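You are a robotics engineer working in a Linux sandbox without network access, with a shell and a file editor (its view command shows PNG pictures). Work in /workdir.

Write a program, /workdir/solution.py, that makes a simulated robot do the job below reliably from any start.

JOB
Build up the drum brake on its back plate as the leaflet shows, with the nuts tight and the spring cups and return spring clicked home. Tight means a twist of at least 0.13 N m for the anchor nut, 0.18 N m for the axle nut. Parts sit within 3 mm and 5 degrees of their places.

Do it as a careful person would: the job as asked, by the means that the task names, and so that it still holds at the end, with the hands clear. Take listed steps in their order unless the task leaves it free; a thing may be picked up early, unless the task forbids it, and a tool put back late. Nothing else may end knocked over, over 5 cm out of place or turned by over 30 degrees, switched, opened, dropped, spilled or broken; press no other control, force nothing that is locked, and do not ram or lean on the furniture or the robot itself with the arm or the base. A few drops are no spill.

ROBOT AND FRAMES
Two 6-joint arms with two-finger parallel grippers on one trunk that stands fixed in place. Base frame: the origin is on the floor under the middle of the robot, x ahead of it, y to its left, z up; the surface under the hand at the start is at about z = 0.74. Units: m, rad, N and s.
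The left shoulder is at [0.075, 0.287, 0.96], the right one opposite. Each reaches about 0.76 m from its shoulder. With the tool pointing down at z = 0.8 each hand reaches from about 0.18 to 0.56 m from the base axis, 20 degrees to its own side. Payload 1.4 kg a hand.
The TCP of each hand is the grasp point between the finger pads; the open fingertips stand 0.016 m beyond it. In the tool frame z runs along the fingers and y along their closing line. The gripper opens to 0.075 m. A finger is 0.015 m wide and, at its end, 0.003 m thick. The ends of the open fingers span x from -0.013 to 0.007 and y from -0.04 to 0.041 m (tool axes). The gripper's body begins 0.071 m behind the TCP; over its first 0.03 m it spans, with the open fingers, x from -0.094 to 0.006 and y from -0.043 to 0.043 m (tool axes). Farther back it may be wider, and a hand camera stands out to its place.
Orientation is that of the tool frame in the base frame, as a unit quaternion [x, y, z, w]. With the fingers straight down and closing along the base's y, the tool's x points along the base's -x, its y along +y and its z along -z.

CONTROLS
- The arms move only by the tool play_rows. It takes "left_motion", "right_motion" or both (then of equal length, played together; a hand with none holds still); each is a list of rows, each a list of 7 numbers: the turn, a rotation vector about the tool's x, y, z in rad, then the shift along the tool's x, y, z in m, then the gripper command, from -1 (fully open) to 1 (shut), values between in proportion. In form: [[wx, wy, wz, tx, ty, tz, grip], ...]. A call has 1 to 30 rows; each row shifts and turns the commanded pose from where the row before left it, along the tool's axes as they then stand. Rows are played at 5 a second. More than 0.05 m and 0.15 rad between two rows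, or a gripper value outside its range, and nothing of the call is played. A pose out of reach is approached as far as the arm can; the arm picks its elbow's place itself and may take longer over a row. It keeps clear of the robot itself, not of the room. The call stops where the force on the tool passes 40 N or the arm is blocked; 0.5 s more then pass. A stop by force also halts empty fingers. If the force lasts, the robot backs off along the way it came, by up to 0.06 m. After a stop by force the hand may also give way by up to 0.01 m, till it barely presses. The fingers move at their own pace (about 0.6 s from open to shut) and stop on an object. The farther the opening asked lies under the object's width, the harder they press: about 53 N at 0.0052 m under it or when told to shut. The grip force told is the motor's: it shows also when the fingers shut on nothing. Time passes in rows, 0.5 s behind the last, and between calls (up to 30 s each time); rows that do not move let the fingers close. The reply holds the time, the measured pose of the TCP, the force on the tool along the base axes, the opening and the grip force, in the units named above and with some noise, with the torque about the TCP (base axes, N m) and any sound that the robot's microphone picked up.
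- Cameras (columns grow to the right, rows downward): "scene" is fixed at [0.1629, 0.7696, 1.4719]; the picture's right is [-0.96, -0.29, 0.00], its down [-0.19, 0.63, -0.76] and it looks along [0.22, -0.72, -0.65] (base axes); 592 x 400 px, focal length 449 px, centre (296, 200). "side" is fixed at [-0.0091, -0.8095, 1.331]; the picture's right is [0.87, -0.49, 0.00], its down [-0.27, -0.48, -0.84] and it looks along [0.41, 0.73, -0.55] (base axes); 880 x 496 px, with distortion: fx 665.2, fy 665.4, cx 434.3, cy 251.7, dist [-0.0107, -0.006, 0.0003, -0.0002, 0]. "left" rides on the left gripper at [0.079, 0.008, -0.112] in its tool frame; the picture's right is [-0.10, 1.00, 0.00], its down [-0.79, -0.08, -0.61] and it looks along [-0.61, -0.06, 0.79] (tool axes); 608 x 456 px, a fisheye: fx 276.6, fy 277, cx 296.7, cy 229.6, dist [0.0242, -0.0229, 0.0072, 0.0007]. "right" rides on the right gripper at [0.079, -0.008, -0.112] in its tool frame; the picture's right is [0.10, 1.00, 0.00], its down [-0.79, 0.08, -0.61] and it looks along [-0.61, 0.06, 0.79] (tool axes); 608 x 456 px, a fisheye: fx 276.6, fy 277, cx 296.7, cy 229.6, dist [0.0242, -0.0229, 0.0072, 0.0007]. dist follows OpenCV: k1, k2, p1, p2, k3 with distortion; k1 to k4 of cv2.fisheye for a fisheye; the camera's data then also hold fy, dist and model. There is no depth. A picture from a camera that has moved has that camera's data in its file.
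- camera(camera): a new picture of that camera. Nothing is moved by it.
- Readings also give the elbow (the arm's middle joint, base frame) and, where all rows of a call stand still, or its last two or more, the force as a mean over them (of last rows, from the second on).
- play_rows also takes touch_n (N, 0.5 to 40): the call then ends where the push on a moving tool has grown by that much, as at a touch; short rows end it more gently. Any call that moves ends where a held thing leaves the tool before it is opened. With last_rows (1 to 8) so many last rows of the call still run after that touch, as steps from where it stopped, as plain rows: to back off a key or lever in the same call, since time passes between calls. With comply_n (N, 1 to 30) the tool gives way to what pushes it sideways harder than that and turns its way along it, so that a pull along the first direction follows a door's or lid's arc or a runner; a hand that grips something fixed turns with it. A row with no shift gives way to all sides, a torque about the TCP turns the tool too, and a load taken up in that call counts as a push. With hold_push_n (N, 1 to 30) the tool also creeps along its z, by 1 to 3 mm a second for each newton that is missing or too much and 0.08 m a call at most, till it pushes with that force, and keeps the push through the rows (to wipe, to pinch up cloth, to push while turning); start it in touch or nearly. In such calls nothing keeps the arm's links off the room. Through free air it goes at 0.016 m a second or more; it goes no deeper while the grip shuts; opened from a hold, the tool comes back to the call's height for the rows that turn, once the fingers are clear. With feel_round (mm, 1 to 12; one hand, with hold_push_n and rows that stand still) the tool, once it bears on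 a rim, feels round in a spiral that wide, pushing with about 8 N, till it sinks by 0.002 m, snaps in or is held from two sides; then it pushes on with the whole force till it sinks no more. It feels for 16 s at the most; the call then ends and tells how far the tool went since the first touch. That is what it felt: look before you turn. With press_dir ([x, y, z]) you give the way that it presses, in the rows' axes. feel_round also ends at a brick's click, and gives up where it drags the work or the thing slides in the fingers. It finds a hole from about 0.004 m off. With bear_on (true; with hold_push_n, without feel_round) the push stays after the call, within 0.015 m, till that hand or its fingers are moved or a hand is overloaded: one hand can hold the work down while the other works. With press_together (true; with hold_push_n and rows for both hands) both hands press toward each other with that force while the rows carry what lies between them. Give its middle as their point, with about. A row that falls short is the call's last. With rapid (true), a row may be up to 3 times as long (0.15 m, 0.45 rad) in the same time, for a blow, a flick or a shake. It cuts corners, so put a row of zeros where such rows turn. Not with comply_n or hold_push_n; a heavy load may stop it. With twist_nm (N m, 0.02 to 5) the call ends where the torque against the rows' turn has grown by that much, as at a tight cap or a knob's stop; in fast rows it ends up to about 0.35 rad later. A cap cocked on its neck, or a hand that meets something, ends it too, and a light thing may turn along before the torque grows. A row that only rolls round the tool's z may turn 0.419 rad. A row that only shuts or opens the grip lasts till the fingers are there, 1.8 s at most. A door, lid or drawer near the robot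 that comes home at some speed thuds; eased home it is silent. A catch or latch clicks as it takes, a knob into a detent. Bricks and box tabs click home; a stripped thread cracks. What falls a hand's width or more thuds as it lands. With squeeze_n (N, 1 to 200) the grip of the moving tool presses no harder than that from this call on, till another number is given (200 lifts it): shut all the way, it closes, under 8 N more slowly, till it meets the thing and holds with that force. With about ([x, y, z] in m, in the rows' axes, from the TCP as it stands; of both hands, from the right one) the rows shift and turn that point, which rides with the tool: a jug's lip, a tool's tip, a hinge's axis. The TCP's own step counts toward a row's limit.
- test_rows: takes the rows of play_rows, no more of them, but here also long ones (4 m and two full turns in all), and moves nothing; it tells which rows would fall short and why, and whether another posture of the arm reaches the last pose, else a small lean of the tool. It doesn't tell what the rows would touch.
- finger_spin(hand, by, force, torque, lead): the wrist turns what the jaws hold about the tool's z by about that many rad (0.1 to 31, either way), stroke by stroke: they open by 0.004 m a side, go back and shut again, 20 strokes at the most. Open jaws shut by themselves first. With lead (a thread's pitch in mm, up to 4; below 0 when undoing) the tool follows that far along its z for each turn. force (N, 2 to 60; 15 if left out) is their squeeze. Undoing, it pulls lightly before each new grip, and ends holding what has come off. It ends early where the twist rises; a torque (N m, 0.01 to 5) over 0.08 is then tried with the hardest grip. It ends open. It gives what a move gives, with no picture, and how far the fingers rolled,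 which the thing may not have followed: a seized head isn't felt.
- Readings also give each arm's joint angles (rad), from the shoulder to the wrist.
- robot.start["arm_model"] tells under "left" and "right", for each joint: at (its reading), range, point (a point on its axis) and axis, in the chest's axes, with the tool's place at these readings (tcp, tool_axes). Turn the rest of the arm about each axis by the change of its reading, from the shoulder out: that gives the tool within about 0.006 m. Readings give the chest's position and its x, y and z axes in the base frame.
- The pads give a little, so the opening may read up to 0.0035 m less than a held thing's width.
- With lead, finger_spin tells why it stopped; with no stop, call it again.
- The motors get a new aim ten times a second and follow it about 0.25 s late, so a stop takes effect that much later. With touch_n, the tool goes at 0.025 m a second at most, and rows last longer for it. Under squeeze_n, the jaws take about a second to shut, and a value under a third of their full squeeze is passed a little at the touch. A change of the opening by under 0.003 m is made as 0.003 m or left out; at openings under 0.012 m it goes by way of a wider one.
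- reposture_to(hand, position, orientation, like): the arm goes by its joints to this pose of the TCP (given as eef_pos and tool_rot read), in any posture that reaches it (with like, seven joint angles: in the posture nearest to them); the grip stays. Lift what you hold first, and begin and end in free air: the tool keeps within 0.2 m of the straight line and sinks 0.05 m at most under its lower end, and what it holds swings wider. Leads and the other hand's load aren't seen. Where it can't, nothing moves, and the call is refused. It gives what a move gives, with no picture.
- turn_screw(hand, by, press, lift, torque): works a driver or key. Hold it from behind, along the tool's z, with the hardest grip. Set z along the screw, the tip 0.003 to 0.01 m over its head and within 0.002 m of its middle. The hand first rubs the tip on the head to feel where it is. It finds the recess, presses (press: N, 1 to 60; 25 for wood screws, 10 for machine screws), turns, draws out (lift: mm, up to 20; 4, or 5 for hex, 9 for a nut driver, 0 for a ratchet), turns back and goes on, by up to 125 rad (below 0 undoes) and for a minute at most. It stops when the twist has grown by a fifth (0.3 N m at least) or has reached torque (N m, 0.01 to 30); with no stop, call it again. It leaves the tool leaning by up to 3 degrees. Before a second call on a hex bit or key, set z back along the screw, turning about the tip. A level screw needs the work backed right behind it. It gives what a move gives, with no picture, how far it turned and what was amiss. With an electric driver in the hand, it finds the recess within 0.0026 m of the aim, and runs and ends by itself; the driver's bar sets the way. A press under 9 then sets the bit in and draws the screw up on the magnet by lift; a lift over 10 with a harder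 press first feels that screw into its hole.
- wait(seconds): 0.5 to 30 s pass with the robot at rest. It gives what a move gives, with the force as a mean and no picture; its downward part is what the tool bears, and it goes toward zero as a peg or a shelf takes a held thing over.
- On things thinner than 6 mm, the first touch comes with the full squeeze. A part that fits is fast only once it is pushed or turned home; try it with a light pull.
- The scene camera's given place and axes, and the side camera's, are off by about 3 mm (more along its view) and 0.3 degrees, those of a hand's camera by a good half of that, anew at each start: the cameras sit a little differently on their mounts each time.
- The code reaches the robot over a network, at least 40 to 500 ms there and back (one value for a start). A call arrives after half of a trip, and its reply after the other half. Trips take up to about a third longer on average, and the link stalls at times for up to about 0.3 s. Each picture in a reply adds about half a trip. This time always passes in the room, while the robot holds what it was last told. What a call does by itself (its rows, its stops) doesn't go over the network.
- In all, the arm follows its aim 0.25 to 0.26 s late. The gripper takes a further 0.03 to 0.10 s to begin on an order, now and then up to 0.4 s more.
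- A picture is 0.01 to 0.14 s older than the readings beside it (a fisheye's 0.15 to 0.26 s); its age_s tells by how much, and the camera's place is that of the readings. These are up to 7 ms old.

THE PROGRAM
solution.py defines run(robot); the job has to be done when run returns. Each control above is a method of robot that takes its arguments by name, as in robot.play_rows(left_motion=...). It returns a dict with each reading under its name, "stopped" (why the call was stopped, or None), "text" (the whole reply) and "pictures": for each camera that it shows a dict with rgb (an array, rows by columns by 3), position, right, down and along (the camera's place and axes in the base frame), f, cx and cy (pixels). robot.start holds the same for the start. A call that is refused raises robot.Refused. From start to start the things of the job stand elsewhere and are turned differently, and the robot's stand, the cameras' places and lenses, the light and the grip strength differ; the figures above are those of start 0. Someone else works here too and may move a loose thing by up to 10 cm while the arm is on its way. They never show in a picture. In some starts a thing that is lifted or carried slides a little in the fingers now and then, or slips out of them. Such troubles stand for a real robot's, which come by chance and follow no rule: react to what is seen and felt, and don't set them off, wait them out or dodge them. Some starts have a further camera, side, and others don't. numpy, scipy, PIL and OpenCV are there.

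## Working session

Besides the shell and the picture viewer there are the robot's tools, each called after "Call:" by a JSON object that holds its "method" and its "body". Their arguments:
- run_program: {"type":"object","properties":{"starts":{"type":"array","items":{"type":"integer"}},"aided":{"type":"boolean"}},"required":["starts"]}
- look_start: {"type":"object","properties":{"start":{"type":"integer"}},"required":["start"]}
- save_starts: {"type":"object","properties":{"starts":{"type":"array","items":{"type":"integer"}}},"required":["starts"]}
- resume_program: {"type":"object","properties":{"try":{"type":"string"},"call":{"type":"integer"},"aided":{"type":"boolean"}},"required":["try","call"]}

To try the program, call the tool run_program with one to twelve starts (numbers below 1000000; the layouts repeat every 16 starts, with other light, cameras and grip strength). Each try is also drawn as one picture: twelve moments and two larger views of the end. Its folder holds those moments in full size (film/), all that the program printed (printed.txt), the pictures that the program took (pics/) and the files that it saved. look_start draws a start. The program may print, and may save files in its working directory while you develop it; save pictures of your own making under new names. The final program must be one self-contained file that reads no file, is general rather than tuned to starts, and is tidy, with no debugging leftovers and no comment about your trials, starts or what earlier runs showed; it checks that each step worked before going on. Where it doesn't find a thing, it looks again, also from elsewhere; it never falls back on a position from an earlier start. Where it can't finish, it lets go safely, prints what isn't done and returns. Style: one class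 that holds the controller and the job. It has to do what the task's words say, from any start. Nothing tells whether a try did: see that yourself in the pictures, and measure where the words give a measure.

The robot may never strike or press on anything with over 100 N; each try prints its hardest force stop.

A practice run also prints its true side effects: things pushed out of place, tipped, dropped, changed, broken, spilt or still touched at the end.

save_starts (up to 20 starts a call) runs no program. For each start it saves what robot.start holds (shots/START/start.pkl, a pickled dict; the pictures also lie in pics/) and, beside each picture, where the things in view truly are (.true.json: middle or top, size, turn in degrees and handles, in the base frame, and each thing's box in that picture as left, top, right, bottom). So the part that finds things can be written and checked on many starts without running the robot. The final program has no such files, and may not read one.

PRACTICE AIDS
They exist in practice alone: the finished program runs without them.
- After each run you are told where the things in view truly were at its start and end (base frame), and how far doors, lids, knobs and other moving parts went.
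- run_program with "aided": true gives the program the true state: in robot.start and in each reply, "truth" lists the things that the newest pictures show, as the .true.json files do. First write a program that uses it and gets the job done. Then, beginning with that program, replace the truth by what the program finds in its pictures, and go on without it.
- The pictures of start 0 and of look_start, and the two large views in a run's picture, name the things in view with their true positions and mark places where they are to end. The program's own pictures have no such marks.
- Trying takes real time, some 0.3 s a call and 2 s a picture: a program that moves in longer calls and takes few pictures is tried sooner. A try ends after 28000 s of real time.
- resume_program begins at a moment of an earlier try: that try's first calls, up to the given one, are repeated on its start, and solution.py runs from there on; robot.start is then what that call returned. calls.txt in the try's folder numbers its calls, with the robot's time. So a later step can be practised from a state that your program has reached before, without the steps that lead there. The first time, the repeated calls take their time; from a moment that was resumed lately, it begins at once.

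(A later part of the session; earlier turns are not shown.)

```bash
cd /workdir; cat src/05_class.py src/80_handle.py
```

```text
# The arm: joint limits, the dead band that friction gives each joint, and the signs of the dither that beats it.
JOINT_LOW = np.array([-2.583, -1.535, 0.46, -1.535, 0.035, -2.059])
JOINT_HIGH = np.array([3.019, 2.059, 3.054, 1.535, 3.106, 2.059])
JOINT_MIDDLE = np.array([0.3, 0.7, 1.5, 1.0, 1.57, 0.0])
JOINT_HOME = np.array([0.0, 0.38, 1.58, 1.18, 1.35, 0.0])
PLAY = np.array([0.45, 1.5, 0.9, 0.8, 0.8, 0.8]) * DEG
DITHER = np.array([0.55, 1.7, -1.25, 0.85, 0.85, 0.9]) * DEG
STIFFNESS = np.array([80.0, 80.0, 80.0, 10.0, 10.0, 10.0])
SHOULDER = {name: np.array([0.06, -0.3 * SIDE[name], 0.96]) for name in HANDS}
# An arm's errors, their usual values and spreads: joint offsets, sag per rad and backlash; the arm's shift and tilt.
ERROR_UNITS = np.r_[np.full(18, DEG), MM, MM, MM, DEG, DEG]
ARM_MEAN = ERROR_UNITS * np.r_[np.zeros(6), 0, 0.3, -0.15, -0.4, -0.35, 0, -0.19, -0.11, -0.04, -0.06, -0.14, -0.11, -1, 0, 2, 0, -1]
ARM_SPREAD = ERROR_UNITS * np.r_[0.7, 0.8, 0.9, 5, 2.5, 4, 0.2, 0.5, 0.5, 0.4, 0.4, 0.2, np.full(6, 0.08), 2, 2, 2, 0.3, 0.6]
WRIST_TO_TCP = np.array([0.044, 0.0, 0.1663])
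FULL_OPENING = 0.075
CAMERA_MOUNT = {"left": (0.079, 0.008, -0.1118, -0.4964, -0.5470, 1.6018),
                "right": (0.079, -0.008, -0.1118, -0.5345, -0.4838, 1.4152)}

# A finger in the tool frame, in mm: along z, the span in x and the thickness; and its two outlines as the camera sees them.
FINGER = np.array([[16, -6, 5.5, 3], [10, -10, 6.5, 3.5], [0, -17, 7, 5], [-10, -24, 8, 6.5], [-30, -38, 9, 13],
                   [-45, -52, 10, 20], [-62, -90, 11, 28]])
FINGER_LINES = (((-0.5, -0.3, 16.4), (-7.5, 0, 13.9), (-13.5, -0.5, 4.9), (-33.5, -0.4, -25.1)),
                ((3.5, 4.7, 14.9), (6.5, 5, -0.1), (7.5, 5.6, -10.1), (8, 8.5, -20.1), (8.5, 12.2, -30.1), (9.5, 17.2, -45.1)))

# Hand stances: x, y toward the hand's own side, z, heading toward that side and tilt (degrees).
PARKED = (0.3, 0.4, 0.98, 15, 5)
SURVEY = ((0.3, 0.44, 0.95, 10, 3), (0.3, 0.26, 0.95, -10, 3), (0.3, 0.07, 0.95, -25, 5), (0.43, 0.07, 0.95, -25, 18),
          (0.45, 0.25, 0.95, -20, 14), (0.45, 0.43, 0.95, 15, 16), (0.57, 0.41, 0.95, 5, 33), (0.57, 0.25, 0.95, -10, 32),
          (0.54, 0.08, 0.95, -20, 35))

# The patches of the table that a hand looks over again: x from the plate, and y toward the hand's own side.
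PATCHES = ((-0.13, 0.43), (0, 0.43), (0.13, 0.43), (0.13, 0.29), (0, 0.29), (-0.13, 0.29), (-0.13, 0.15), (0, 0.15), (0.13, 0.15),
           (0.05, 0.02), (-0.13, 0.02))

TABLE_GUESS = 0.74
PLATE_HEIGHT = 0.05
BOARD_HEIGHT = 0.012
WORK_AREA = (0.17, 0.85, -0.65, 0.65)
MAP_CELL = 0.002
BLOB_FLOOR = 0.15

# Places on the plate, the left shoe and the left board, in mm.
SIDES = (1, -1)
ANCHOR_PIN = (-80, 24)
STEADY_PIN = (0, 88)
ROLLER_PIN = (81.9, 22.3)
SPRING_POST = (45.5, 71.8)
CAM_HOLE = (82, 0)
CAMSHAFT_HOLDER = (60.2, 15.3)
SPRING_BLOCKS = (-138.4, 0, 16)
RING_RISE = 5.4

# Each kind of part: how many, its colour, its order of symmetry about z (0: round), whether either end may be up,
# and the tilts (degrees, about its y) at which it lies still.
KINDS = {name: Record(count=count, colour=colour, order=order, reversible=reversible, rests=rests)
         for name, count, colour, order, reversible, rests in (
             ("anchor bush", 2, "brass", 0, True, (0, 90)),
             ("cam bush", 1, "brass", 0, False, (0, 180, 75)),
             ("left shoe", 1, "grey", 1, False, (0,)),
             ("right shoe", 1, "grey", 1, False, (0,)),
             ("camshaft", 1, "grey", 2, False, (0, 180, 86)),
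             ("roller", 2, "grey", 0, True, (0, 90)),
             ("link", 1, "grey", 2, True, (0,)),
             ("anchor nut", 2, "grey", 6, True, (0, 90)),
             ("steady spring", 2, "blue", 0, True, (0, 90)),
             ("cup", 2, "grey", 0, False, (0, 180, 90)),
             ("return spring", 1, "red", 2, False, (0, 75, 180)),
             ("hub", 1, "grey", 0, False, (0,)),
             ("washer", 1, "grey", 0, True, (0,)),
             ("axle nut", 1, "brass", 6, True, (0, 90)))}
CLIPS = ("cup", "return spring")
LARGE = ("left shoe", "right shoe", "hub", "return spring", "link", "camshaft")

# Where each kind can be pinched, in mm: the point, a direction, the width, and whether the fingers close along
# that direction or anywhere across it.
X, Y, Z = np.eye(3)
ALONG, ACROSS = True, False
FLATS = [(np.cos(angle), np.sin(angle), 0) for angle in np.arange(0, 180, 60) * DEG]
WALL = [np.array([np.cos(angle), np.sin(angle), 0]) for angle in np.array([84, 90, 96]) * DEG]
PINCHES = {
    "anchor bush": [((0, 0, 10.5), Z, 17, ACROSS), ((0, 0, 9.5), Z, 19, ALONG)],
    "cam bush": [((0, 0, 18), Z, 28, ACROSS), ((0, 0, 5), Z, 18.4, ACROSS), ((0, 0, 10.5), Z, 21, ALONG)],
    "left shoe": [(110.75 * way + 27 * Z, way, 7.5, ALONG) for way in WALL],
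    "right shoe": [(-110.75 * way + 27 * Z, way, 7.5, ALONG) for way in WALL],
    "camshaft": [((0, 0, 46), X, 18.6, ALONG), ((0, 0, 44), (0.09, 0.996, 0), 40.8, ALONG), ((0, 0, 15), Z, 13, ACROSS)],
    "roller": [((0, 0, 9), Z, 20.7, ACROSS), ((0, 0, 7), Z, 14, ALONG)],
    "link": [((0, 0, 3.5), X, 24, ALONG)],
    "anchor nut": [((0, 0, 6), way, 16.8, ALONG) for way in FLATS] + [((0, 0, 4.9), Y, 19.4, ALONG), ((0, 0, 4.9), Z, 9.8, ALONG)],
    "steady spring": [((0, 0, 8), Z, 15.6, ACROSS)],
    "cup": [((0, 0, 5), Z, 18.8, ACROSS), ((0, 0, 4.6), Z, 9.2, ALONG)],
    "return spring": [((0, y, 0), Y, 12.8, ACROSS) for y in (0, 16, -16, 30, -30)],
    "hub": [((0, 0, 41), Z, 46.6, ACROSS)],
    "washer": [((0, 0, 3), Z, 36, ACROSS)],
    "axle nut": [((0, 0, 7.5), way, 24, ALONG) for way in FLATS] + [((0, 0, 6.5), Y, 27.7, ALONG), ((0, 0, 6.5), Z, 13, ALONG)]}
PAD = np.array([0, 0, 10.5 * MM])
TILTS = np.arange(-40, 61, 5) * DEG

# The nuts are run down in a light grip, which slips before the plate would turn, and are then tried with a set torque.
THREAD_PITCH = 1.5 * MM
SPANNER_PLAY = 14 * MM
SPANNER_SQUEEZE = 15
PROOF_TORQUE = {"anchor nut": 0.33, "axle nut": 0.4}

EDGE_FLOOR = 2.5
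GRAIN_FLOOR = 5.0
EDGE_NOISE = 0.7


class BrakeBuilder:
    """Controller and job: sees the parts, plans the grips and builds up the brake."""

    def __init__(self, robot):
        self.robot = robot
        self.hands = [self.make_hand(name) for name in HANDS]
        self.take_reply(robot.start)
        self.shapes = self.make_shapes()
        self.plate = Record(kind="plate", shape=self.shapes["plate"], pose=self.frame((0.5, 0, TABLE_GUESS + PLATE_HEIGHT)))
        self.plate_guess = self.plate.pose[:3, 3].copy()
        self.leaflet = self.body("leaflet", self.plate.pose)
        self.site = None
        self.boards, self.loose, self.mounted, self.sightings = [], [], [], []


    # ------------------------------------------------------------------ taking and leaving parts

    def line(self, hand, pose, step=4 * MM):
        """Rows of true joint angles along a straight way from where the tool is to a pose."""
        start = self.tool_pose(hand)
        turn = self.twist(self.inverse(start) @ pose)[3:]
        count = int(max(np.linalg.norm((pose - start)[:3, 3]) / step, np.linalg.norm(turn) / 0.06)) + 1
        shares = np.linspace(0, 1, count + 1)[1:, None]
        return self.solve(hand, self.frames(start[:3, 3] + shares * (pose - start)[:3, 3],
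                                            start[:3, :3] @ Rotation.from_rotvec(shares * turn).as_matrix()))

    def rise(self, hand, height):
        """Lifts the hand straight up, at first slowly."""
        rows = self.spaced(hand, self.raised(hand, self.tool_pose(hand), height), 0.08)
        self.glide((hand, np.vstack([rows[:4], rows[4::3], rows[-1:]])))

    def shut(self, hand, width, squeeze=200):
        """Closes the fingers gently on something of that width; tells whether they hold it."""
        if hand.opening > width + 8 * MM:
            self.set_opening(hand, width + 4 * MM)
        self.set_opening(hand, 0, squeeze_n=squeeze)
        self.note("shut", hand.name, width / MM, hand.width / MM, self.reply[hand.name + "_finger_force"])  #dev
        return -4 * MM < hand.width - width < 2 * MM

    def resight(self, hand, part):
        """Corrects a loose part's pose by a picture from just above; tells whether it still lies there."""
        view, fit = self.look(hand), self.body(part.kind, part.pose.copy())
        self.snap(fit, view, 0.009)
        yaw = 0.05 if KINDS[part.kind].order or abs(part.pose[2, 2]) < 0.9 else 0
        self.refine(fit, [view], 2 * MM, 1.3 * MM, 0.005, yaw, (2, 1.2, 0.8), self.obstacles(part))
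        self.note("resight", part.kind, fit.score, (fit.pose - part.pose)[:3, 3] / MM)  #dev
        there = fit.score > 0.13 and np.linalg.norm(self.middle(fit) - self.middle(part)) < 9 * MM
        part.pose = fit.pose if there else part.pose
        return there

    def take(self, part, pick):
        """Looks at a part once more, grips it and lifts it; tells whether the hand has it."""
        hand, part.seen = pick.hand, False
        self.park(self.other(hand))
        self.tag = "take " + part.kind  #dev
        self.open_to(hand, pick.opening)
        self.travel(hand, self.frame(UP * 0.026) @ pick.pose)
        if not self.resight(hand, part):
            return False
        pose = part.pose @ self.inverse(pick.grip)
        self.settle(hand, pose, 2 * MM, self.led(hand, self.line(hand, pose)))
        if self.shut(hand, pick.width):
            self.loose = [other for other in self.loose if other is not part]
            hand.held, hand.hold, hand.grip = part, hand.width, pick.grip.copy()
            hand.grip[[0, 2], 3] = (self.inverse(self.tool_pose(hand)) @ part.pose)[[0, 2], 3]
            hand.grasp = hand.grip
        else:
            self.set_opening(hand, pick.opening)
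        self.rise(hand, 0.04)
        return self.holding(hand)

    def holding(self, hand):
        """Whether the hand still has its part; one that is gone is listed where it may have fallen."""
        if hand.held and hand.width < hand.hold - 3.5 * MM:
            self.note("LOST", hand.held.kind, hand.width / MM)  #dev
            self.list_loose(self.grounded(self.body(hand.held.kind, self.tool_pose(hand) @ hand.grip)))
            hand.held = None
        return hand.held is not None

    def list_loose(self, part):
        part.seen, part.odds = False, {part.kind: 1.0}
        self.loose.append(part)

    def sight_held(self, hand, view):
        """Fits the held part's place in the fingers to a view; it may have slid or swung between the pads."""
        tool, others = view.pose @ self.inverse(hand.mount), self.obstacles()[:1]
        pivot, fits = tool @ self.frame(PAD), []
        spread = np.array([2 * MM, 0.5 * MM, 2 * MM, 0.7 * DEG, 1.5 * DEG, 0.7 * DEG])
        for swing in (None, 0, -7, 7, -15, 15):
            body = self.body(hand.held.kind, pivot @ self.frame(turn=Y * (swing or 0) * DEG) @ self.frame(-PAD) @ hand.grasp)
            if swing is not None:
                self.snap(body, view, 0.008, tool[:3, [0, 2]].T * [[0.8], [1]])
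            found = self.fit([body], [view], pivot, spread, (4, 3, 2, 1.2, 0.8), others)
            fits.append((found.score - (0 if swing is None else 0.05 + 0.003 * abs(swing)), found, self.inverse(tool) @ body.pose))
        merit, found, start = max(fits, key=lambda entry: entry[0])
        self.note("held", hand.held.kind, np.array([f[0] for f in fits]), np.r_[found.state[:3] / MM, found.state[3:] / DEG])  #dev
        if merit > 0.15:
            hand.grasp, hand.grip = start, self.inverse(tool) @ found.move @ tool @ start

    def locate(self, hand):
        """Takes a picture and makes the arm's model agree with the plate in it; follows the plate if it has slid."""
        view = self.look(hand)
        held = [self.body(hand.held.kind, self.tool_pose(hand) @ hand.grip)] if hand.held else []
        sighting = self.sight_plate(view, 6, held) or self.sight_plate(view, 40, held, least=0.25)
        if sighting:
            self.repose(view)
            x, y, _, _, _, yaw = self.twist(self.inverse(self.plate.pose) @ view.pose @ self.inverse(sighting.camera))
            self.note("located", sighting.score, np.array([x / MM, y / MM, yaw / DEG]))  #dev
            if np.hypot(x, y) > 6 * MM or abs(yaw) > 1.8 * DEG:
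                self.note("PLATE MOVED")  #dev
                move = self.plate.pose @ self.frame((x, y, 0), UP * yaw) @ self.inverse(self.plate.pose)
                for body in (self.plate, self.site, *self.mounted):
                    body.pose = move @ body.pose
            view.pose = self.plate.pose @ sighting.camera
            hand.local = hand.local + self.solve(hand, view.pose @ self.inverse(hand.mount)) - self.true_joints(hand)
        return view

    def let_go(self, hand):
        """Opens the fingers as wide as there is room for, and draws the hand up."""
        joints, others = self.true_joints(hand)[None], self.obstacles()
        rooms = {}
        for spare in np.array([16, 12, 8, 5]) * MM:
            room, fingers = self.gaps(hand, joints + self.solve(hand, self.frame(UP * 2 * MM) @ self.tool_pose(hand)) - joints[0],
                                      hand.width + spare, others, limit=0.003, alone=True)
            rooms[spare] = room[0, fingers].min() + 0.1 * spare
        self.set_opening(hand, hand.width + max(rooms, key=rooms.get))
        hand.held = None
        self.rise(hand, 0.045)

    def set_down(self, hand, pose):
        """Stands the held part on what is under a pose and lists it as loose again."""
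        kind = hand.held.kind
        place = Record(kind=kind, pose=pose, foot=self.shapes[kind].centre)
        self.tag = "set down " + kind  #dev
        self.travel(hand, self.over(hand, place, UP * 0.015))
        if self.holding(hand):
            self.sight_held(hand, self.look(hand))
            self.settle(hand, self.over(hand, place, UP * 5 * MM))
            self.work(hand, [self.pushing(hand, place, UP * z * MM, push=-UP * (z < 0)) for z in (4, 3, 2, 1, 0, -1, -1.5, -1.5, -1.5)])
            self.relax(hand)
        if self.holding(hand):
            self.let_go(hand)
            part = self.body(kind, pose)
            self.list_loose(self.settled(part, self.resting(kind, pose[:3, :3])[0]))

    def put_aside(self, hand):
        """Sets down what the hand holds: where there is room, or else where it was taken."""
        part = hand.held
        pick = Record(hand=hand, pose=self.frame(turn=DOWN), grip=hand.grip, width=hand.width, strain=0)
        self.set_down(hand, next((seat for _, seat, _ in self.set_downs(part, [pick], self.site)), part.pose))

    # ------------------------------------------------------------------ fitting parts by feel

    def over(self, hand, place, shift, turn=(0, 0, 0)):
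        """The tool's pose with the held part shifted from its place, and turned about its foot."""
        foot = self.carry(place.pose, place.foot)
        return self.frame(foot + shift, turn) @ self.frame(-foot) @ place.pose @ self.inverse(hand.grip)

    def offset(self, hand, place):
        """How far the held part's foot is from its place."""
        return self.carry(self.tool_pose(hand) @ hand.grip, place.foot) - self.carry(place.pose, place.foot)

    def pushing(self, hand, place, shift, turn=(0, 0, 0), push=(0, 0, 0)):
        """The command at which the part, shifted and turned from its place, pushes with a force at its foot."""
        joints = self.aim_for(hand, self.solve(hand, self.over(hand, place, shift, turn)))
        return joints + self.strain_for(hand, joints, self.carry(hand.grip, place.foot), np.asarray(push, float))

    def work(self, hand, rows, dither=1.15, **options):
        """Plays commands in touch with the work, with a dither that keeps the joints from sticking."""
        return self.play((hand, self.shaken(np.array(rows), dither, dither)), **options)

    def relax(self, hand):
        """Takes the push off the hand, where it is."""
        self.play((hand, np.linspace(hand.command, hand.joints, 4)[1:]))

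    def line_up(self, hand, place):
        """Brings the held part just over its place, by sight; tells whether the hand still has it."""
        self.travel(hand, self.over(hand, place, UP * (place.levels[0] + 0.012)))
        for last in (False, True):
            if self.holding(hand):
                self.sight_held(hand, self.locate(hand))
                self.note("offset", (self.offset(hand, place) - UP * place.levels[0]) / MM)  #dev
                if not last:
                    self.settle(hand, self.over(hand, place, UP * (place.levels[0] + 6 * MM)))
        return self.holding(hand)

    def sweeps(self, hand, place, level):
        """The ways in which the leaning part can be swept onto its place, the best first."""
        ahead = self.over(hand, place, UP * level)[:3, 0] * [-1, -1, 0] * np.sign(place.lean)
        ahead /= np.linalg.norm(ahead)
        ways = place.ways or [ahead, -ahead, np.cross(UP, ahead), np.cross(ahead, UP)]
        poses = [self.over(hand, place, UP * level - way * 4 * MM, np.cross(way, UP) * place.lean) for way in ways]
        strains = self.strain(hand, np.array(poses), hand.width, self.obstacles()) + 0.15 * np.arange(len(ways))
        return [ways[index] for index in np.argsort(strains)[:max(1, np.isfinite(strains).sum())]]

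    def thread(self, hand, place, mouth, way):
        """Leans the part, sweeps it along a way over a pin's top or a hole's mouth until it catches, and rights it."""
        turn, start = np.cross(way, UP) * place.lean, mouth - way * 4 * MM
        self.settle(hand, self.over(hand, place, start + UP * 5 * MM, turn), 3 * MM)
        self.work(hand, [self.pushing(hand, place, start + UP * z * MM, turn) for z in (4, 3, 2, 1, 0, -1, -2, -2)]
                  + [self.pushing(hand, place, start - UP * 2 * MM, turn, -UP * 3)] * 4, 1.3)
        self.note("touched", (self.offset(hand, place) - mouth) / MM, way)  #dev
        shares = np.minimum(np.linspace(0, 1.3, 14), 1)
        self.work(hand, [self.pushing(hand, place, start + (mouth - start) * share - UP * 3 * MM, turn, way * 3 * share - UP * 4)
                         for share in shares]
                  + [self.pushing(hand, place, mouth - UP * (3 + 3 * share) * MM, turn * (1 - share), way * (3 - 3 * share ** 3) - UP * 4)
                     for share in shares], 1.1)
        self.note("swept", (self.offset(hand, place) - mouth) / MM)  #dev

    def lower(self, hand, place, height):
        """Lets the part down along its pin to a height over its place."""
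        here = self.offset(hand, place)
        heights = np.r_[np.arange(here[2], height, -2.5 * MM)[1:], np.full(5, height)]
        self.work(hand, [self.pushing(hand, place, np.r_[here[:2], z], push=-UP * 2) for z in heights], 1.3)
        self.note("lowered", self.offset(hand, place) / MM, height / MM)  #dev

    def wiggle(self, hand, place, push):
        """Pushes the part to all four sides; gives the middle of where it went and how far apart that was."""
        here, ends = self.offset(hand, place), []
        ahead = self.tool_pose(hand)[:3, 1] * [1, 1, 0]
        for way in (np.cross(ahead, UP), np.cross(UP, ahead), ahead, -ahead):
            self.work(hand, [self.pushing(hand, place, here, push=way * 2.5 * share - UP * push) for share in (0.3, 0.7, 1, 1, 1, 1)], 1.0)
            ends.append(self.offset(hand, place))
        centre, apart = np.mean(ends, axis=0), max(np.linalg.norm((ends[0] - ends[1])[:2]), np.linalg.norm((ends[2] - ends[3])[:2]))
        self.work(hand, [self.pushing(hand, place, centre, push=-UP * push)] * 4)
        self.note("wiggled", centre / MM, apart / MM, *(np.array(ends) - centre) / MM)  #dev
        return centre, apart

    def stir(self, hand, place, height, push=4):
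        """Presses the part down while it is moved round and twisted a little, so that it drops into its seat."""
        here = np.r_[self.offset(hand, place)[:2], height]
        steps = np.arange(56)
        size = np.minimum(np.minimum(steps + 1, steps[::-1]) / 8, 1)
        self.work(hand, [self.pushing(hand, place, here, UP * 3.5 * DEG * share * np.sin(step * 0.27),
                                      np.array([np.cos(step * 0.65), np.sin(step * 0.65), 0]) * 2.5 * share - UP * push)
                         for step, share in zip(steps, size)], 1.0)
        self.note("stirred", self.offset(hand, place) / MM)  #dev

    def draw_up(self, hand, place, height):
        """Draws the part back up along its pin."""
        here = self.offset(hand, place)
        self.work(hand, [self.pushing(hand, place, np.r_[here[:2], z]) for z in np.r_[np.arange(here[2], height, 2.5 * MM), height]], 1.3)

    def engage(self, hand, place, level, floor):
        """Gets the part onto a pin or step that it meets at a level, and down to a floor; tells whether it is on."""
        ways = self.sweeps(hand, place, level)
        for attempt, slip in enumerate(np.array([0, 0, 4, -4, 0, 0] if level == place.levels[0] else [0] * 4) * MM):
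            ahead = self.tool_pose(hand)[:3, 0] * [1, 1, 0]
            self.thread(hand, place, UP * level + slip * ahead / np.linalg.norm(ahead), ways[attempt % len(ways)])
            probe = max(floor, level - 12 * MM)
            self.lower(hand, place, probe)
            if not self.holding(hand):
                return False
            if self.offset(hand, place)[2] < max(probe + 3.5 * MM, (probe + level) / 2):
                centre, apart = self.wiggle(hand, place, 1.5)
                if apart < 8 * MM + place.play and np.linalg.norm(centre[:2]) < 9 * MM:
                    if floor < probe:
                        self.lower(hand, place, floor)
                    return True
            self.draw_up(hand, place, level + 8 * MM)
            if not self.holding(hand):
                return False
            self.sight_held(hand, self.locate(hand))
        return False

    def put_on(self, hand, place):
        """Puts the held part onto its place, short of letting go; tells whether it is on."""
        self.tag = "mount " + place.kind  #dev
        self.sight_held(hand, self.look(hand))
        _, seat, drop = self.best_mount(hand, hand.grip, hand.width, place, self.obstacles())
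        if seat is None:
            _, seat, drop = self.best_mount(hand, hand.grasp, hand.width, place, self.obstacles())
        if seat is None:
            return False
        if seat[2, 2] < 0:
            flip = self.likenesses(place.kind)[len(self.likenesses(place.kind)) // 2]
            seat, hand.grip, hand.grasp = seat @ flip, hand.grip @ flip, hand.grasp @ flip
        place.pose = seat
        floors = [level + 6 * MM for level in place.levels[1:]] + [drop]
        return self.line_up(hand, place) and all(self.engage(hand, place, *stage) for stage in zip(place.levels, floors))
```

```bash
cd /workdir; cat src/85_fasten.py src/90_job.py
```

```text
    # ------------------------------------------------------------------ nuts and clips

    def spanner(self, nut, headings, tilt, rise=0.0):
        """The tool poses that pinch a nut near its top."""
        turns = self.tool_turn(np.asarray(headings), tilt)
        return self.frames(nut.pose[:3, 3] + UP * (nut.shape.high[2] - 2.5 * MM + rise) - turns @ PAD, turns)

    def best_swing(self, place):
        """The hand, tilt and range of heading, whole flats wide, with which a nut is turned most easily."""
        nut, bodies, options = self.body(place.kind, place.pose), self.obstacles(), []
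        opening = PINCHES[place.kind][0][2] * MM + SPANNER_PLAY
        for hand in self.hands:
            headings = np.arctan2(*(place.pose[:3, 3] - hand.shoulder)[1::-1]) + np.arange(-120, 121, 5) * DEG
            for tilt in TILTS[TILTS > -10 * DEG]:
                strains = np.max([self.strain(hand, self.spanner(nut, headings, tilt, rise), opening, bodies)
                                  for rise in (6 * MM, place.levels[0] + 0.012)], axis=0)
                for flats in (1, 2, 3):
                    worst = np.lib.stride_tricks.sliding_window_view(strains, 12 * flats + 1).max(1)
                    options.append(Record(hand=hand, tilt=tilt, end=headings[worst.argmin()], span=flats * 60 * DEG,
                                          opening=opening, cost=worst.min() + 1.5 / flats))
        return min((option for option in options if np.isfinite(option.cost)), key=lambda option: option.cost, default=None)

    def sight_nut(self, hand, nut, place):
        """Finds how far down its thread a nut has come and how its flats stand; tells whether it is seen."""
        view, fits = self.locate(hand), []
        height, yaw = nut.pose[2, 3], self.heading(nut.pose)
        for rise, turn in ((0, 0), (0, 20), (0, -20), (3, 0), (-3, 0), (6, 0)):
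            fit = self.body(nut.kind, self.frame((*place.pose[:2, 3], height + rise * MM), UP * (yaw + turn * DEG)))
            self.refine(fit, [view], 0.4 * MM, 2 * MM, 0, 0.1, (2, 1.2, 0.8), self.obstacles())
            fits.append((fit.score - 0.03 * bool(rise or turn), fit))
        merit, fit = max(fits, key=lambda entry: entry[0])
        self.note("nut", np.array([f[0] for f in fits]), (fit.pose - place.pose)[:3, 3] / MM, (height - place.pose[2, 3]) / MM, (self.heading(fit.pose) - yaw) / DEG)  #dev
        if merit > 0.15:
            height, yaw = fit.pose[2, 3], self.heading(fit.pose)
        nut.pose = self.frame((*place.pose[:2, 3], height), UP * yaw)
        return merit > 0.15

    def swing_back(self, swing, nut):
        """Takes the open fingers round a nut to the far end of their swing, square to its flats."""
        hand, top = swing.hand, swing.end + swing.span + 8 * DEG
        now, start = swing.end + self.swing_left(swing), top - (top - self.heading(nut.pose) + np.pi / 2) % (60 * DEG)
        poses = self.spanner(nut, np.linspace(now, start, int(abs(start - now) / (7 * DEG)) + 2), swing.tilt)
        self.settle(hand, poses[-1], 3 * MM, self.led(hand, self.solve(hand, poses)))

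    def swing_left(self, swing):
        """How far the hand can still turn before its swing ends."""
        return (self.heading(self.tool_pose(swing.hand)) - swing.end + np.pi / 2) % (2 * np.pi) - np.pi / 2

    def stroke(self, swing, nut, pace):
        """Turns a lightly gripped nut on, by a pace per row, until the swing ends or the twist rises; tells if it rose."""
        hand, left = swing.hand, self.swing_left(swing)
        headings = swing.end + np.r_[np.linspace(left, 0, int(abs(left) / pace) + 2)[1:], 0]
        joints = self.solve(hand, self.spanner(nut, headings, swing.tilt))
        rows = self.led(hand, joints) + [self.strain_for(hand, row, PAD, -UP * 2) for row in joints]
        ran = self.play((hand, rows), twist_nm=0.15, squeeze_n=SPANNER_SQUEEZE)
        self.note("stroke", pace / DEG, left / DEG, self.swing_left(swing) / DEG, hand.width / MM, (self.carry(self.tool_pose(hand), PAD) - nut.pose[:3, 3]) / MM, np.array(self.reply[hand.name + "_wrist_torque"]), np.array(self.reply[hand.name + "_contact_force"]))  #dev
        return not ran or self.swing_left(swing) > 2.5 * DEG

    def turn_on(self, swing, nut, place):
        """Grips a nut and turns it through one swing, slowly near its seat; tells whether it has come tight."""
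        hand, left, tight = swing.hand, self.swing_left(swing), False
        far = nut.pose[2, 3] - place.pose[2, 3] - THREAD_PITCH * left / (2 * np.pi) > 1.5 * MM
        self.set_opening(hand, 0, squeeze_n=SPANNER_SQUEEZE)
        for _ in range(5):
            if not self.stroke(swing, nut, (7 if far else 2.5) * DEG):
                break
            tight = self.stands_firm(hand, place.kind)
            if tight or self.swing_left(swing) < 10 * DEG:
                break
        sunk = THREAD_PITCH * (left - self.swing_left(swing)) / (2 * np.pi)
        nut.pose = self.frame(nut.pose[:3, 3] - UP * sunk, UP * (self.heading(self.tool_pose(hand)) + np.pi / 2))
        self.relax(hand)
        self.set_opening(hand, swing.opening, squeeze_n=200)
        return tight

    def stands_firm(self, hand, kind):
        """Twists a gripped nut with its proof torque, a few times over; tells whether it has stopped giving way."""
        torque = PROOF_TORQUE[kind]
        for _ in range(4):
            before, joints = self.tool_pose(hand), hand.joints
            self.work(hand, [joints + self.strain_for(hand, joints, PAD, -UP, -torque * share) for share in (0.4, 0.7, 1, 1, 1, 1, 1, 1)],
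                      1.0, squeeze_n=200)
            turned = -self.twist(self.tool_pose(hand) @ self.inverse(before))[5]
            self.note("proof", turned / DEG, hand.width / MM, np.array(self.reply[hand.name + "_wrist_torque"]))  #dev
            if turned < 0.4 * DEG:
                return hand.width > PINCHES[kind][0][2] * MM - 3 * MM
        return False

    def screw(self, nut, place):
        """Runs a nut that sits on its pin down the thread, swing by swing; tells whether it is tight on its seat."""
        swing = self.best_swing(place)
        if swing is None:
            return False
        hand, jams, done = swing.hand, 0, False
        self.note("swing", hand.name, swing.tilt / DEG, swing.end / DEG, swing.span / DEG, swing.cost)  #dev
        self.park(self.other(hand))
        self.open_to(hand, swing.opening)
        self.travel(hand, self.spanner(nut, swing.end + swing.span, swing.tilt, 0.014))
        for count in range(int(24 * np.pi / swing.span)):
            if count % round(np.pi / swing.span) == 0:
                self.sight_nut(hand, nut, place)
                self.tr(self.middle(nut))  #dev
            self.swing_back(swing, nut)
            if self.turn_on(swing, nut, place):
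                self.sight_nut(hand, nut, place)
                self.tr(self.middle(nut))  #dev
                done, jams = nut.pose[2, 3] - place.pose[2, 3] < 2 * MM, jams + 1
                if done or jams > 3:
                    break
        self.rise(hand, 0.045)
        return done

    def click_home(self, hand, place):
        """Presses the held part down ever harder, until it is heard to click; tells whether it did."""
        here = self.offset(hand, place) * [1, 1, 0]
        for force in range(6, 35, 4):
            ran = self.work(hand, [self.pushing(hand, place, here, push=-UP * (force - 4 + 4 * share)) for share in (0.3, 0.6, 1, 1, 1, 1)], 0.8)
            self.note("press", force, ran, self.offset(hand, place) / MM, np.array(self.reply[hand.name + "_contact_force"]), [l for l in self.reply["text"].split("\n") if "heard" in l])  #dev
            if any(sound in self.reply["text"] for sound in ("snap", "click")):
                return True
            if not ran:
                break
        return False

    # ------------------------------------------------------------------ the job

    def place(self, kind, spot, levels, drops, lean=10, play=0, on=None, yaw=0, foot=(0, 0, 0), ways=()):
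        """Where a part belongs, on the plate or on another part; lengths in mm, angles in degrees.

        It meets its pins at the levels over that place, and is let go between the two drops. Its foot is swept on
        with the lean, along any way or one of those given, and then has that much more play than a close fit."""
        base = next((part for part in self.mounted if part.kind == on), self.plate)
        return Record(kind=kind, pose=base.pose @ self.frame(np.multiply(spot, MM), (0, 0, yaw * DEG)), levels=np.multiply(levels, MM),
                      drops=np.arange(drops[0], drops[1] + 1, 2) * MM, lean=lean * DEG, play=play * MM, foot=np.multiply(foot, MM),
                      ways=list(ways))

    def places(self):
        """The places of the parts, in the leaflet's order."""
        shoes = dict(zip(SIDES, ("left shoe", "right shoe")))
        anchor, steady, roller = ({side: np.multiply(pin, (1, side)) for side in SIDES} for pin in (ANCHOR_PIN, STEADY_PIN, ROLLER_PIN))
        yield from (self.place("anchor bush", (*anchor[side], 0), [36], (0, 16)) for side in SIDES)
        yield self.place("cam bush", (*CAM_HOLE, -12.6), [12.6], (0, 6), -8)
        yield from (self.place(shoes[side], (0, 0, 0), [25], (0, 0), 9, 2, foot=(*steady[side], 15), ways=[-side * Y]) for side in SIDES)
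        yield self.place("camshaft", (*CAM_HOLE, -15.5), [24], (0, 12), -9, 2, yaw=90)
        yield from (self.place("roller", (*roller[side], 19), [12.5], (0, 8), 10, 4, shoes[side]) for side in SIDES)
        yield self.place("link", (ANCHOR_PIN[0], 0, 19), [17], (0, 10), 10, 1, ways=[X, -X])
        yield from (self.place("anchor nut", (*anchor[side], 24), [12], (7, 7)) for side in SIDES)
        yield from (self.place("steady spring", (*steady[side], 19), [21], (0, 10), 6, 5) for side in SIDES)
        yield from (self.place("cup", (*steady[side], 33.5), [6.5], (0, 0)) for side in SIDES)
        yield self.place("return spring", (SPRING_POST[0], 0, 20.05 - RING_RISE), [9.5], (0, 0), 8, 4, ways=[X, -X])
        yield self.place("hub", (0, 0, 26), [70, 48], (0, 4), 6, 5)
        yield self.place("washer", (0, 0, 78), [18], (0, 8), 10, 1)
        yield self.place("axle nut", (0, 0, 82.2), [13.8], (8, 8))

    def sight_placed(self, views, place):
        """The part as views show it at its place, or caught higher up on its pin."""
        tilt = 0.02 if place.kind in ("left shoe", "right shoe", "link", "return spring") else 0.005
        yaw, fits = 0.06 if KINDS[place.kind].order else 0, []
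        for rise in np.arange(0, place.levels[0] + 1e-6, 4 * MM):
            fit = self.body(place.kind, self.frame(UP * rise) @ place.pose)
            self.refine(fit, views, 0.8 * MM + place.play / 4, 1.5 * MM, tilt, yaw, (3, 2, 1.2, 0.8), self.obstacles())
            fits.append((fit.score - 0.06 * (rise > 0 and "nut" not in place.kind), fit))
        part = max(fits, key=lambda entry: entry[0])[1]
        gap = self.twist(self.inverse(place.pose) @ part.pose)
        self.note("check", part.kind, np.array([f[0] for f in fits]), gap[:3] / MM, gap[3:] / DEG)  #dev
        return part

    def sits(self, part, place):
        """Whether a part is seen in its place; a nut, whether it is on its pin."""
        gap = self.twist(self.inverse(place.pose) @ part.pose)
        highest = place.levels[0] if "nut" in place.kind else 3 * MM
        turned = np.linalg.norm(gap[3:] * [1, 1, KINDS[place.kind].order in (1, 2)])
        return part.score > 0.12 and np.linalg.norm(gap[:2]) < 3 * MM + place.play / 2 and -3 * MM < gap[2] < highest and turned < 3.5 * DEG

    def check(self, hand, place):
        """Looks at a place, in doubt from two more sides; gives the part as it is seen there."""
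        self.tag = "check " + place.kind  #dev
        views = [self.locate(hand)]
        part = self.sight_placed(views, place)
        if not self.sits(part, place):
            self.open_to(hand, 0.0)
            for side in SIDES:
                if self.approach(hand, self.body(place.kind, place.pose), side):
                    views.append(self.locate(hand))
            part = self.sight_placed(views, place)
        self.tr(self.middle(self.body(place.kind, place.pose)))  #dev
        return part

    def bring(self, place):
        """Gets the part for a place into a hand, in a grip from which it can be mounted; gives that hand."""
        shunned = []
        for _ in range(10):
            part = self.fetch(place, shunned)
            if part is None:
                return None
            pick, stage = self.plan(part, place, 1)
            pick, stage = (pick, stage) if pick else self.plan(part, place, 2)
            self.note("plan", part.kind, pick and (pick.hand.name, round(float(pick.strain), 2), round(self.tilt(pick.pose) / DEG)), stage is not None)  #dev
            doubts = [other for other in self.loose if not other.seen and np.linalg.norm(self.middle(other) - self.middle(part)) < 0.1]
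            if pick is None and doubts:
                self.inspect(min(doubts, key=lambda other: other.score))
            elif pick is None:
                shunned.append(part)
            elif self.take(part, pick):
                if stage is None:
                    return pick.hand
                self.set_down(pick.hand, stage)
        return None

    def press_in(self, hand, place):
        """Brings a held part that is on its pins fully home; tells whether that is done, as far as the hand can tell."""
        if place.kind in CLIPS:
            return self.click_home(hand, place)
        for _ in range(3 if "shoe" in place.kind else 0):
            self.stir(hand, place, 0.0)
            if self.offset(hand, place)[2] < 2.5 * MM:
                break
        return True

    def mount(self, place):
        """Gets a part onto its place and fastens it, anew where that fails; tells whether it sits there."""
        self.site = place
        for _ in range(4):
            hand = self.bring(place)
            if hand is None:
                return False
            on = self.put_on(hand, place)
            home = on and self.press_in(hand, place)
            self.note("PUT", on, home)  #dev
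            if self.holding(hand) and not on:
                self.put_aside(hand)
                continue
            left = self.body(place.kind, place.pose) if hand.held else self.loose.pop()
            if np.linalg.norm(self.middle(left) - self.carry(place.pose, left.shape.centre)) < 0.04:
                self.relax(hand)
                self.let_go(hand)
                part = self.check(hand, place)
                if self.sits(part, place) and (home or place.kind not in CLIPS):
                    done = "nut" not in place.kind or self.screw(part, place)
                    self.mounted.append(part if "shoe" in place.kind or "nut" in place.kind else self.body(place.kind, place.pose))
                    return done
                left = part if part.score > 0.2 else left
            self.note("NOT SEATED")  #dev
            self.list_loose(left)
            left.seen = left.score > 0.2
        return False

    def build(self):
        """Does the whole job; gives the kinds of the parts that are not in their places."""
        views = self.get_bearings()
        self.find_boards(views, self.edge_maps(views))
        self.take_stock(views)
        del views
        for place in self.places():
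            if not self.mount(place):
                return [place.kind] + [kind for kind in self.lacking() if kind != place.kind]
        return []
```

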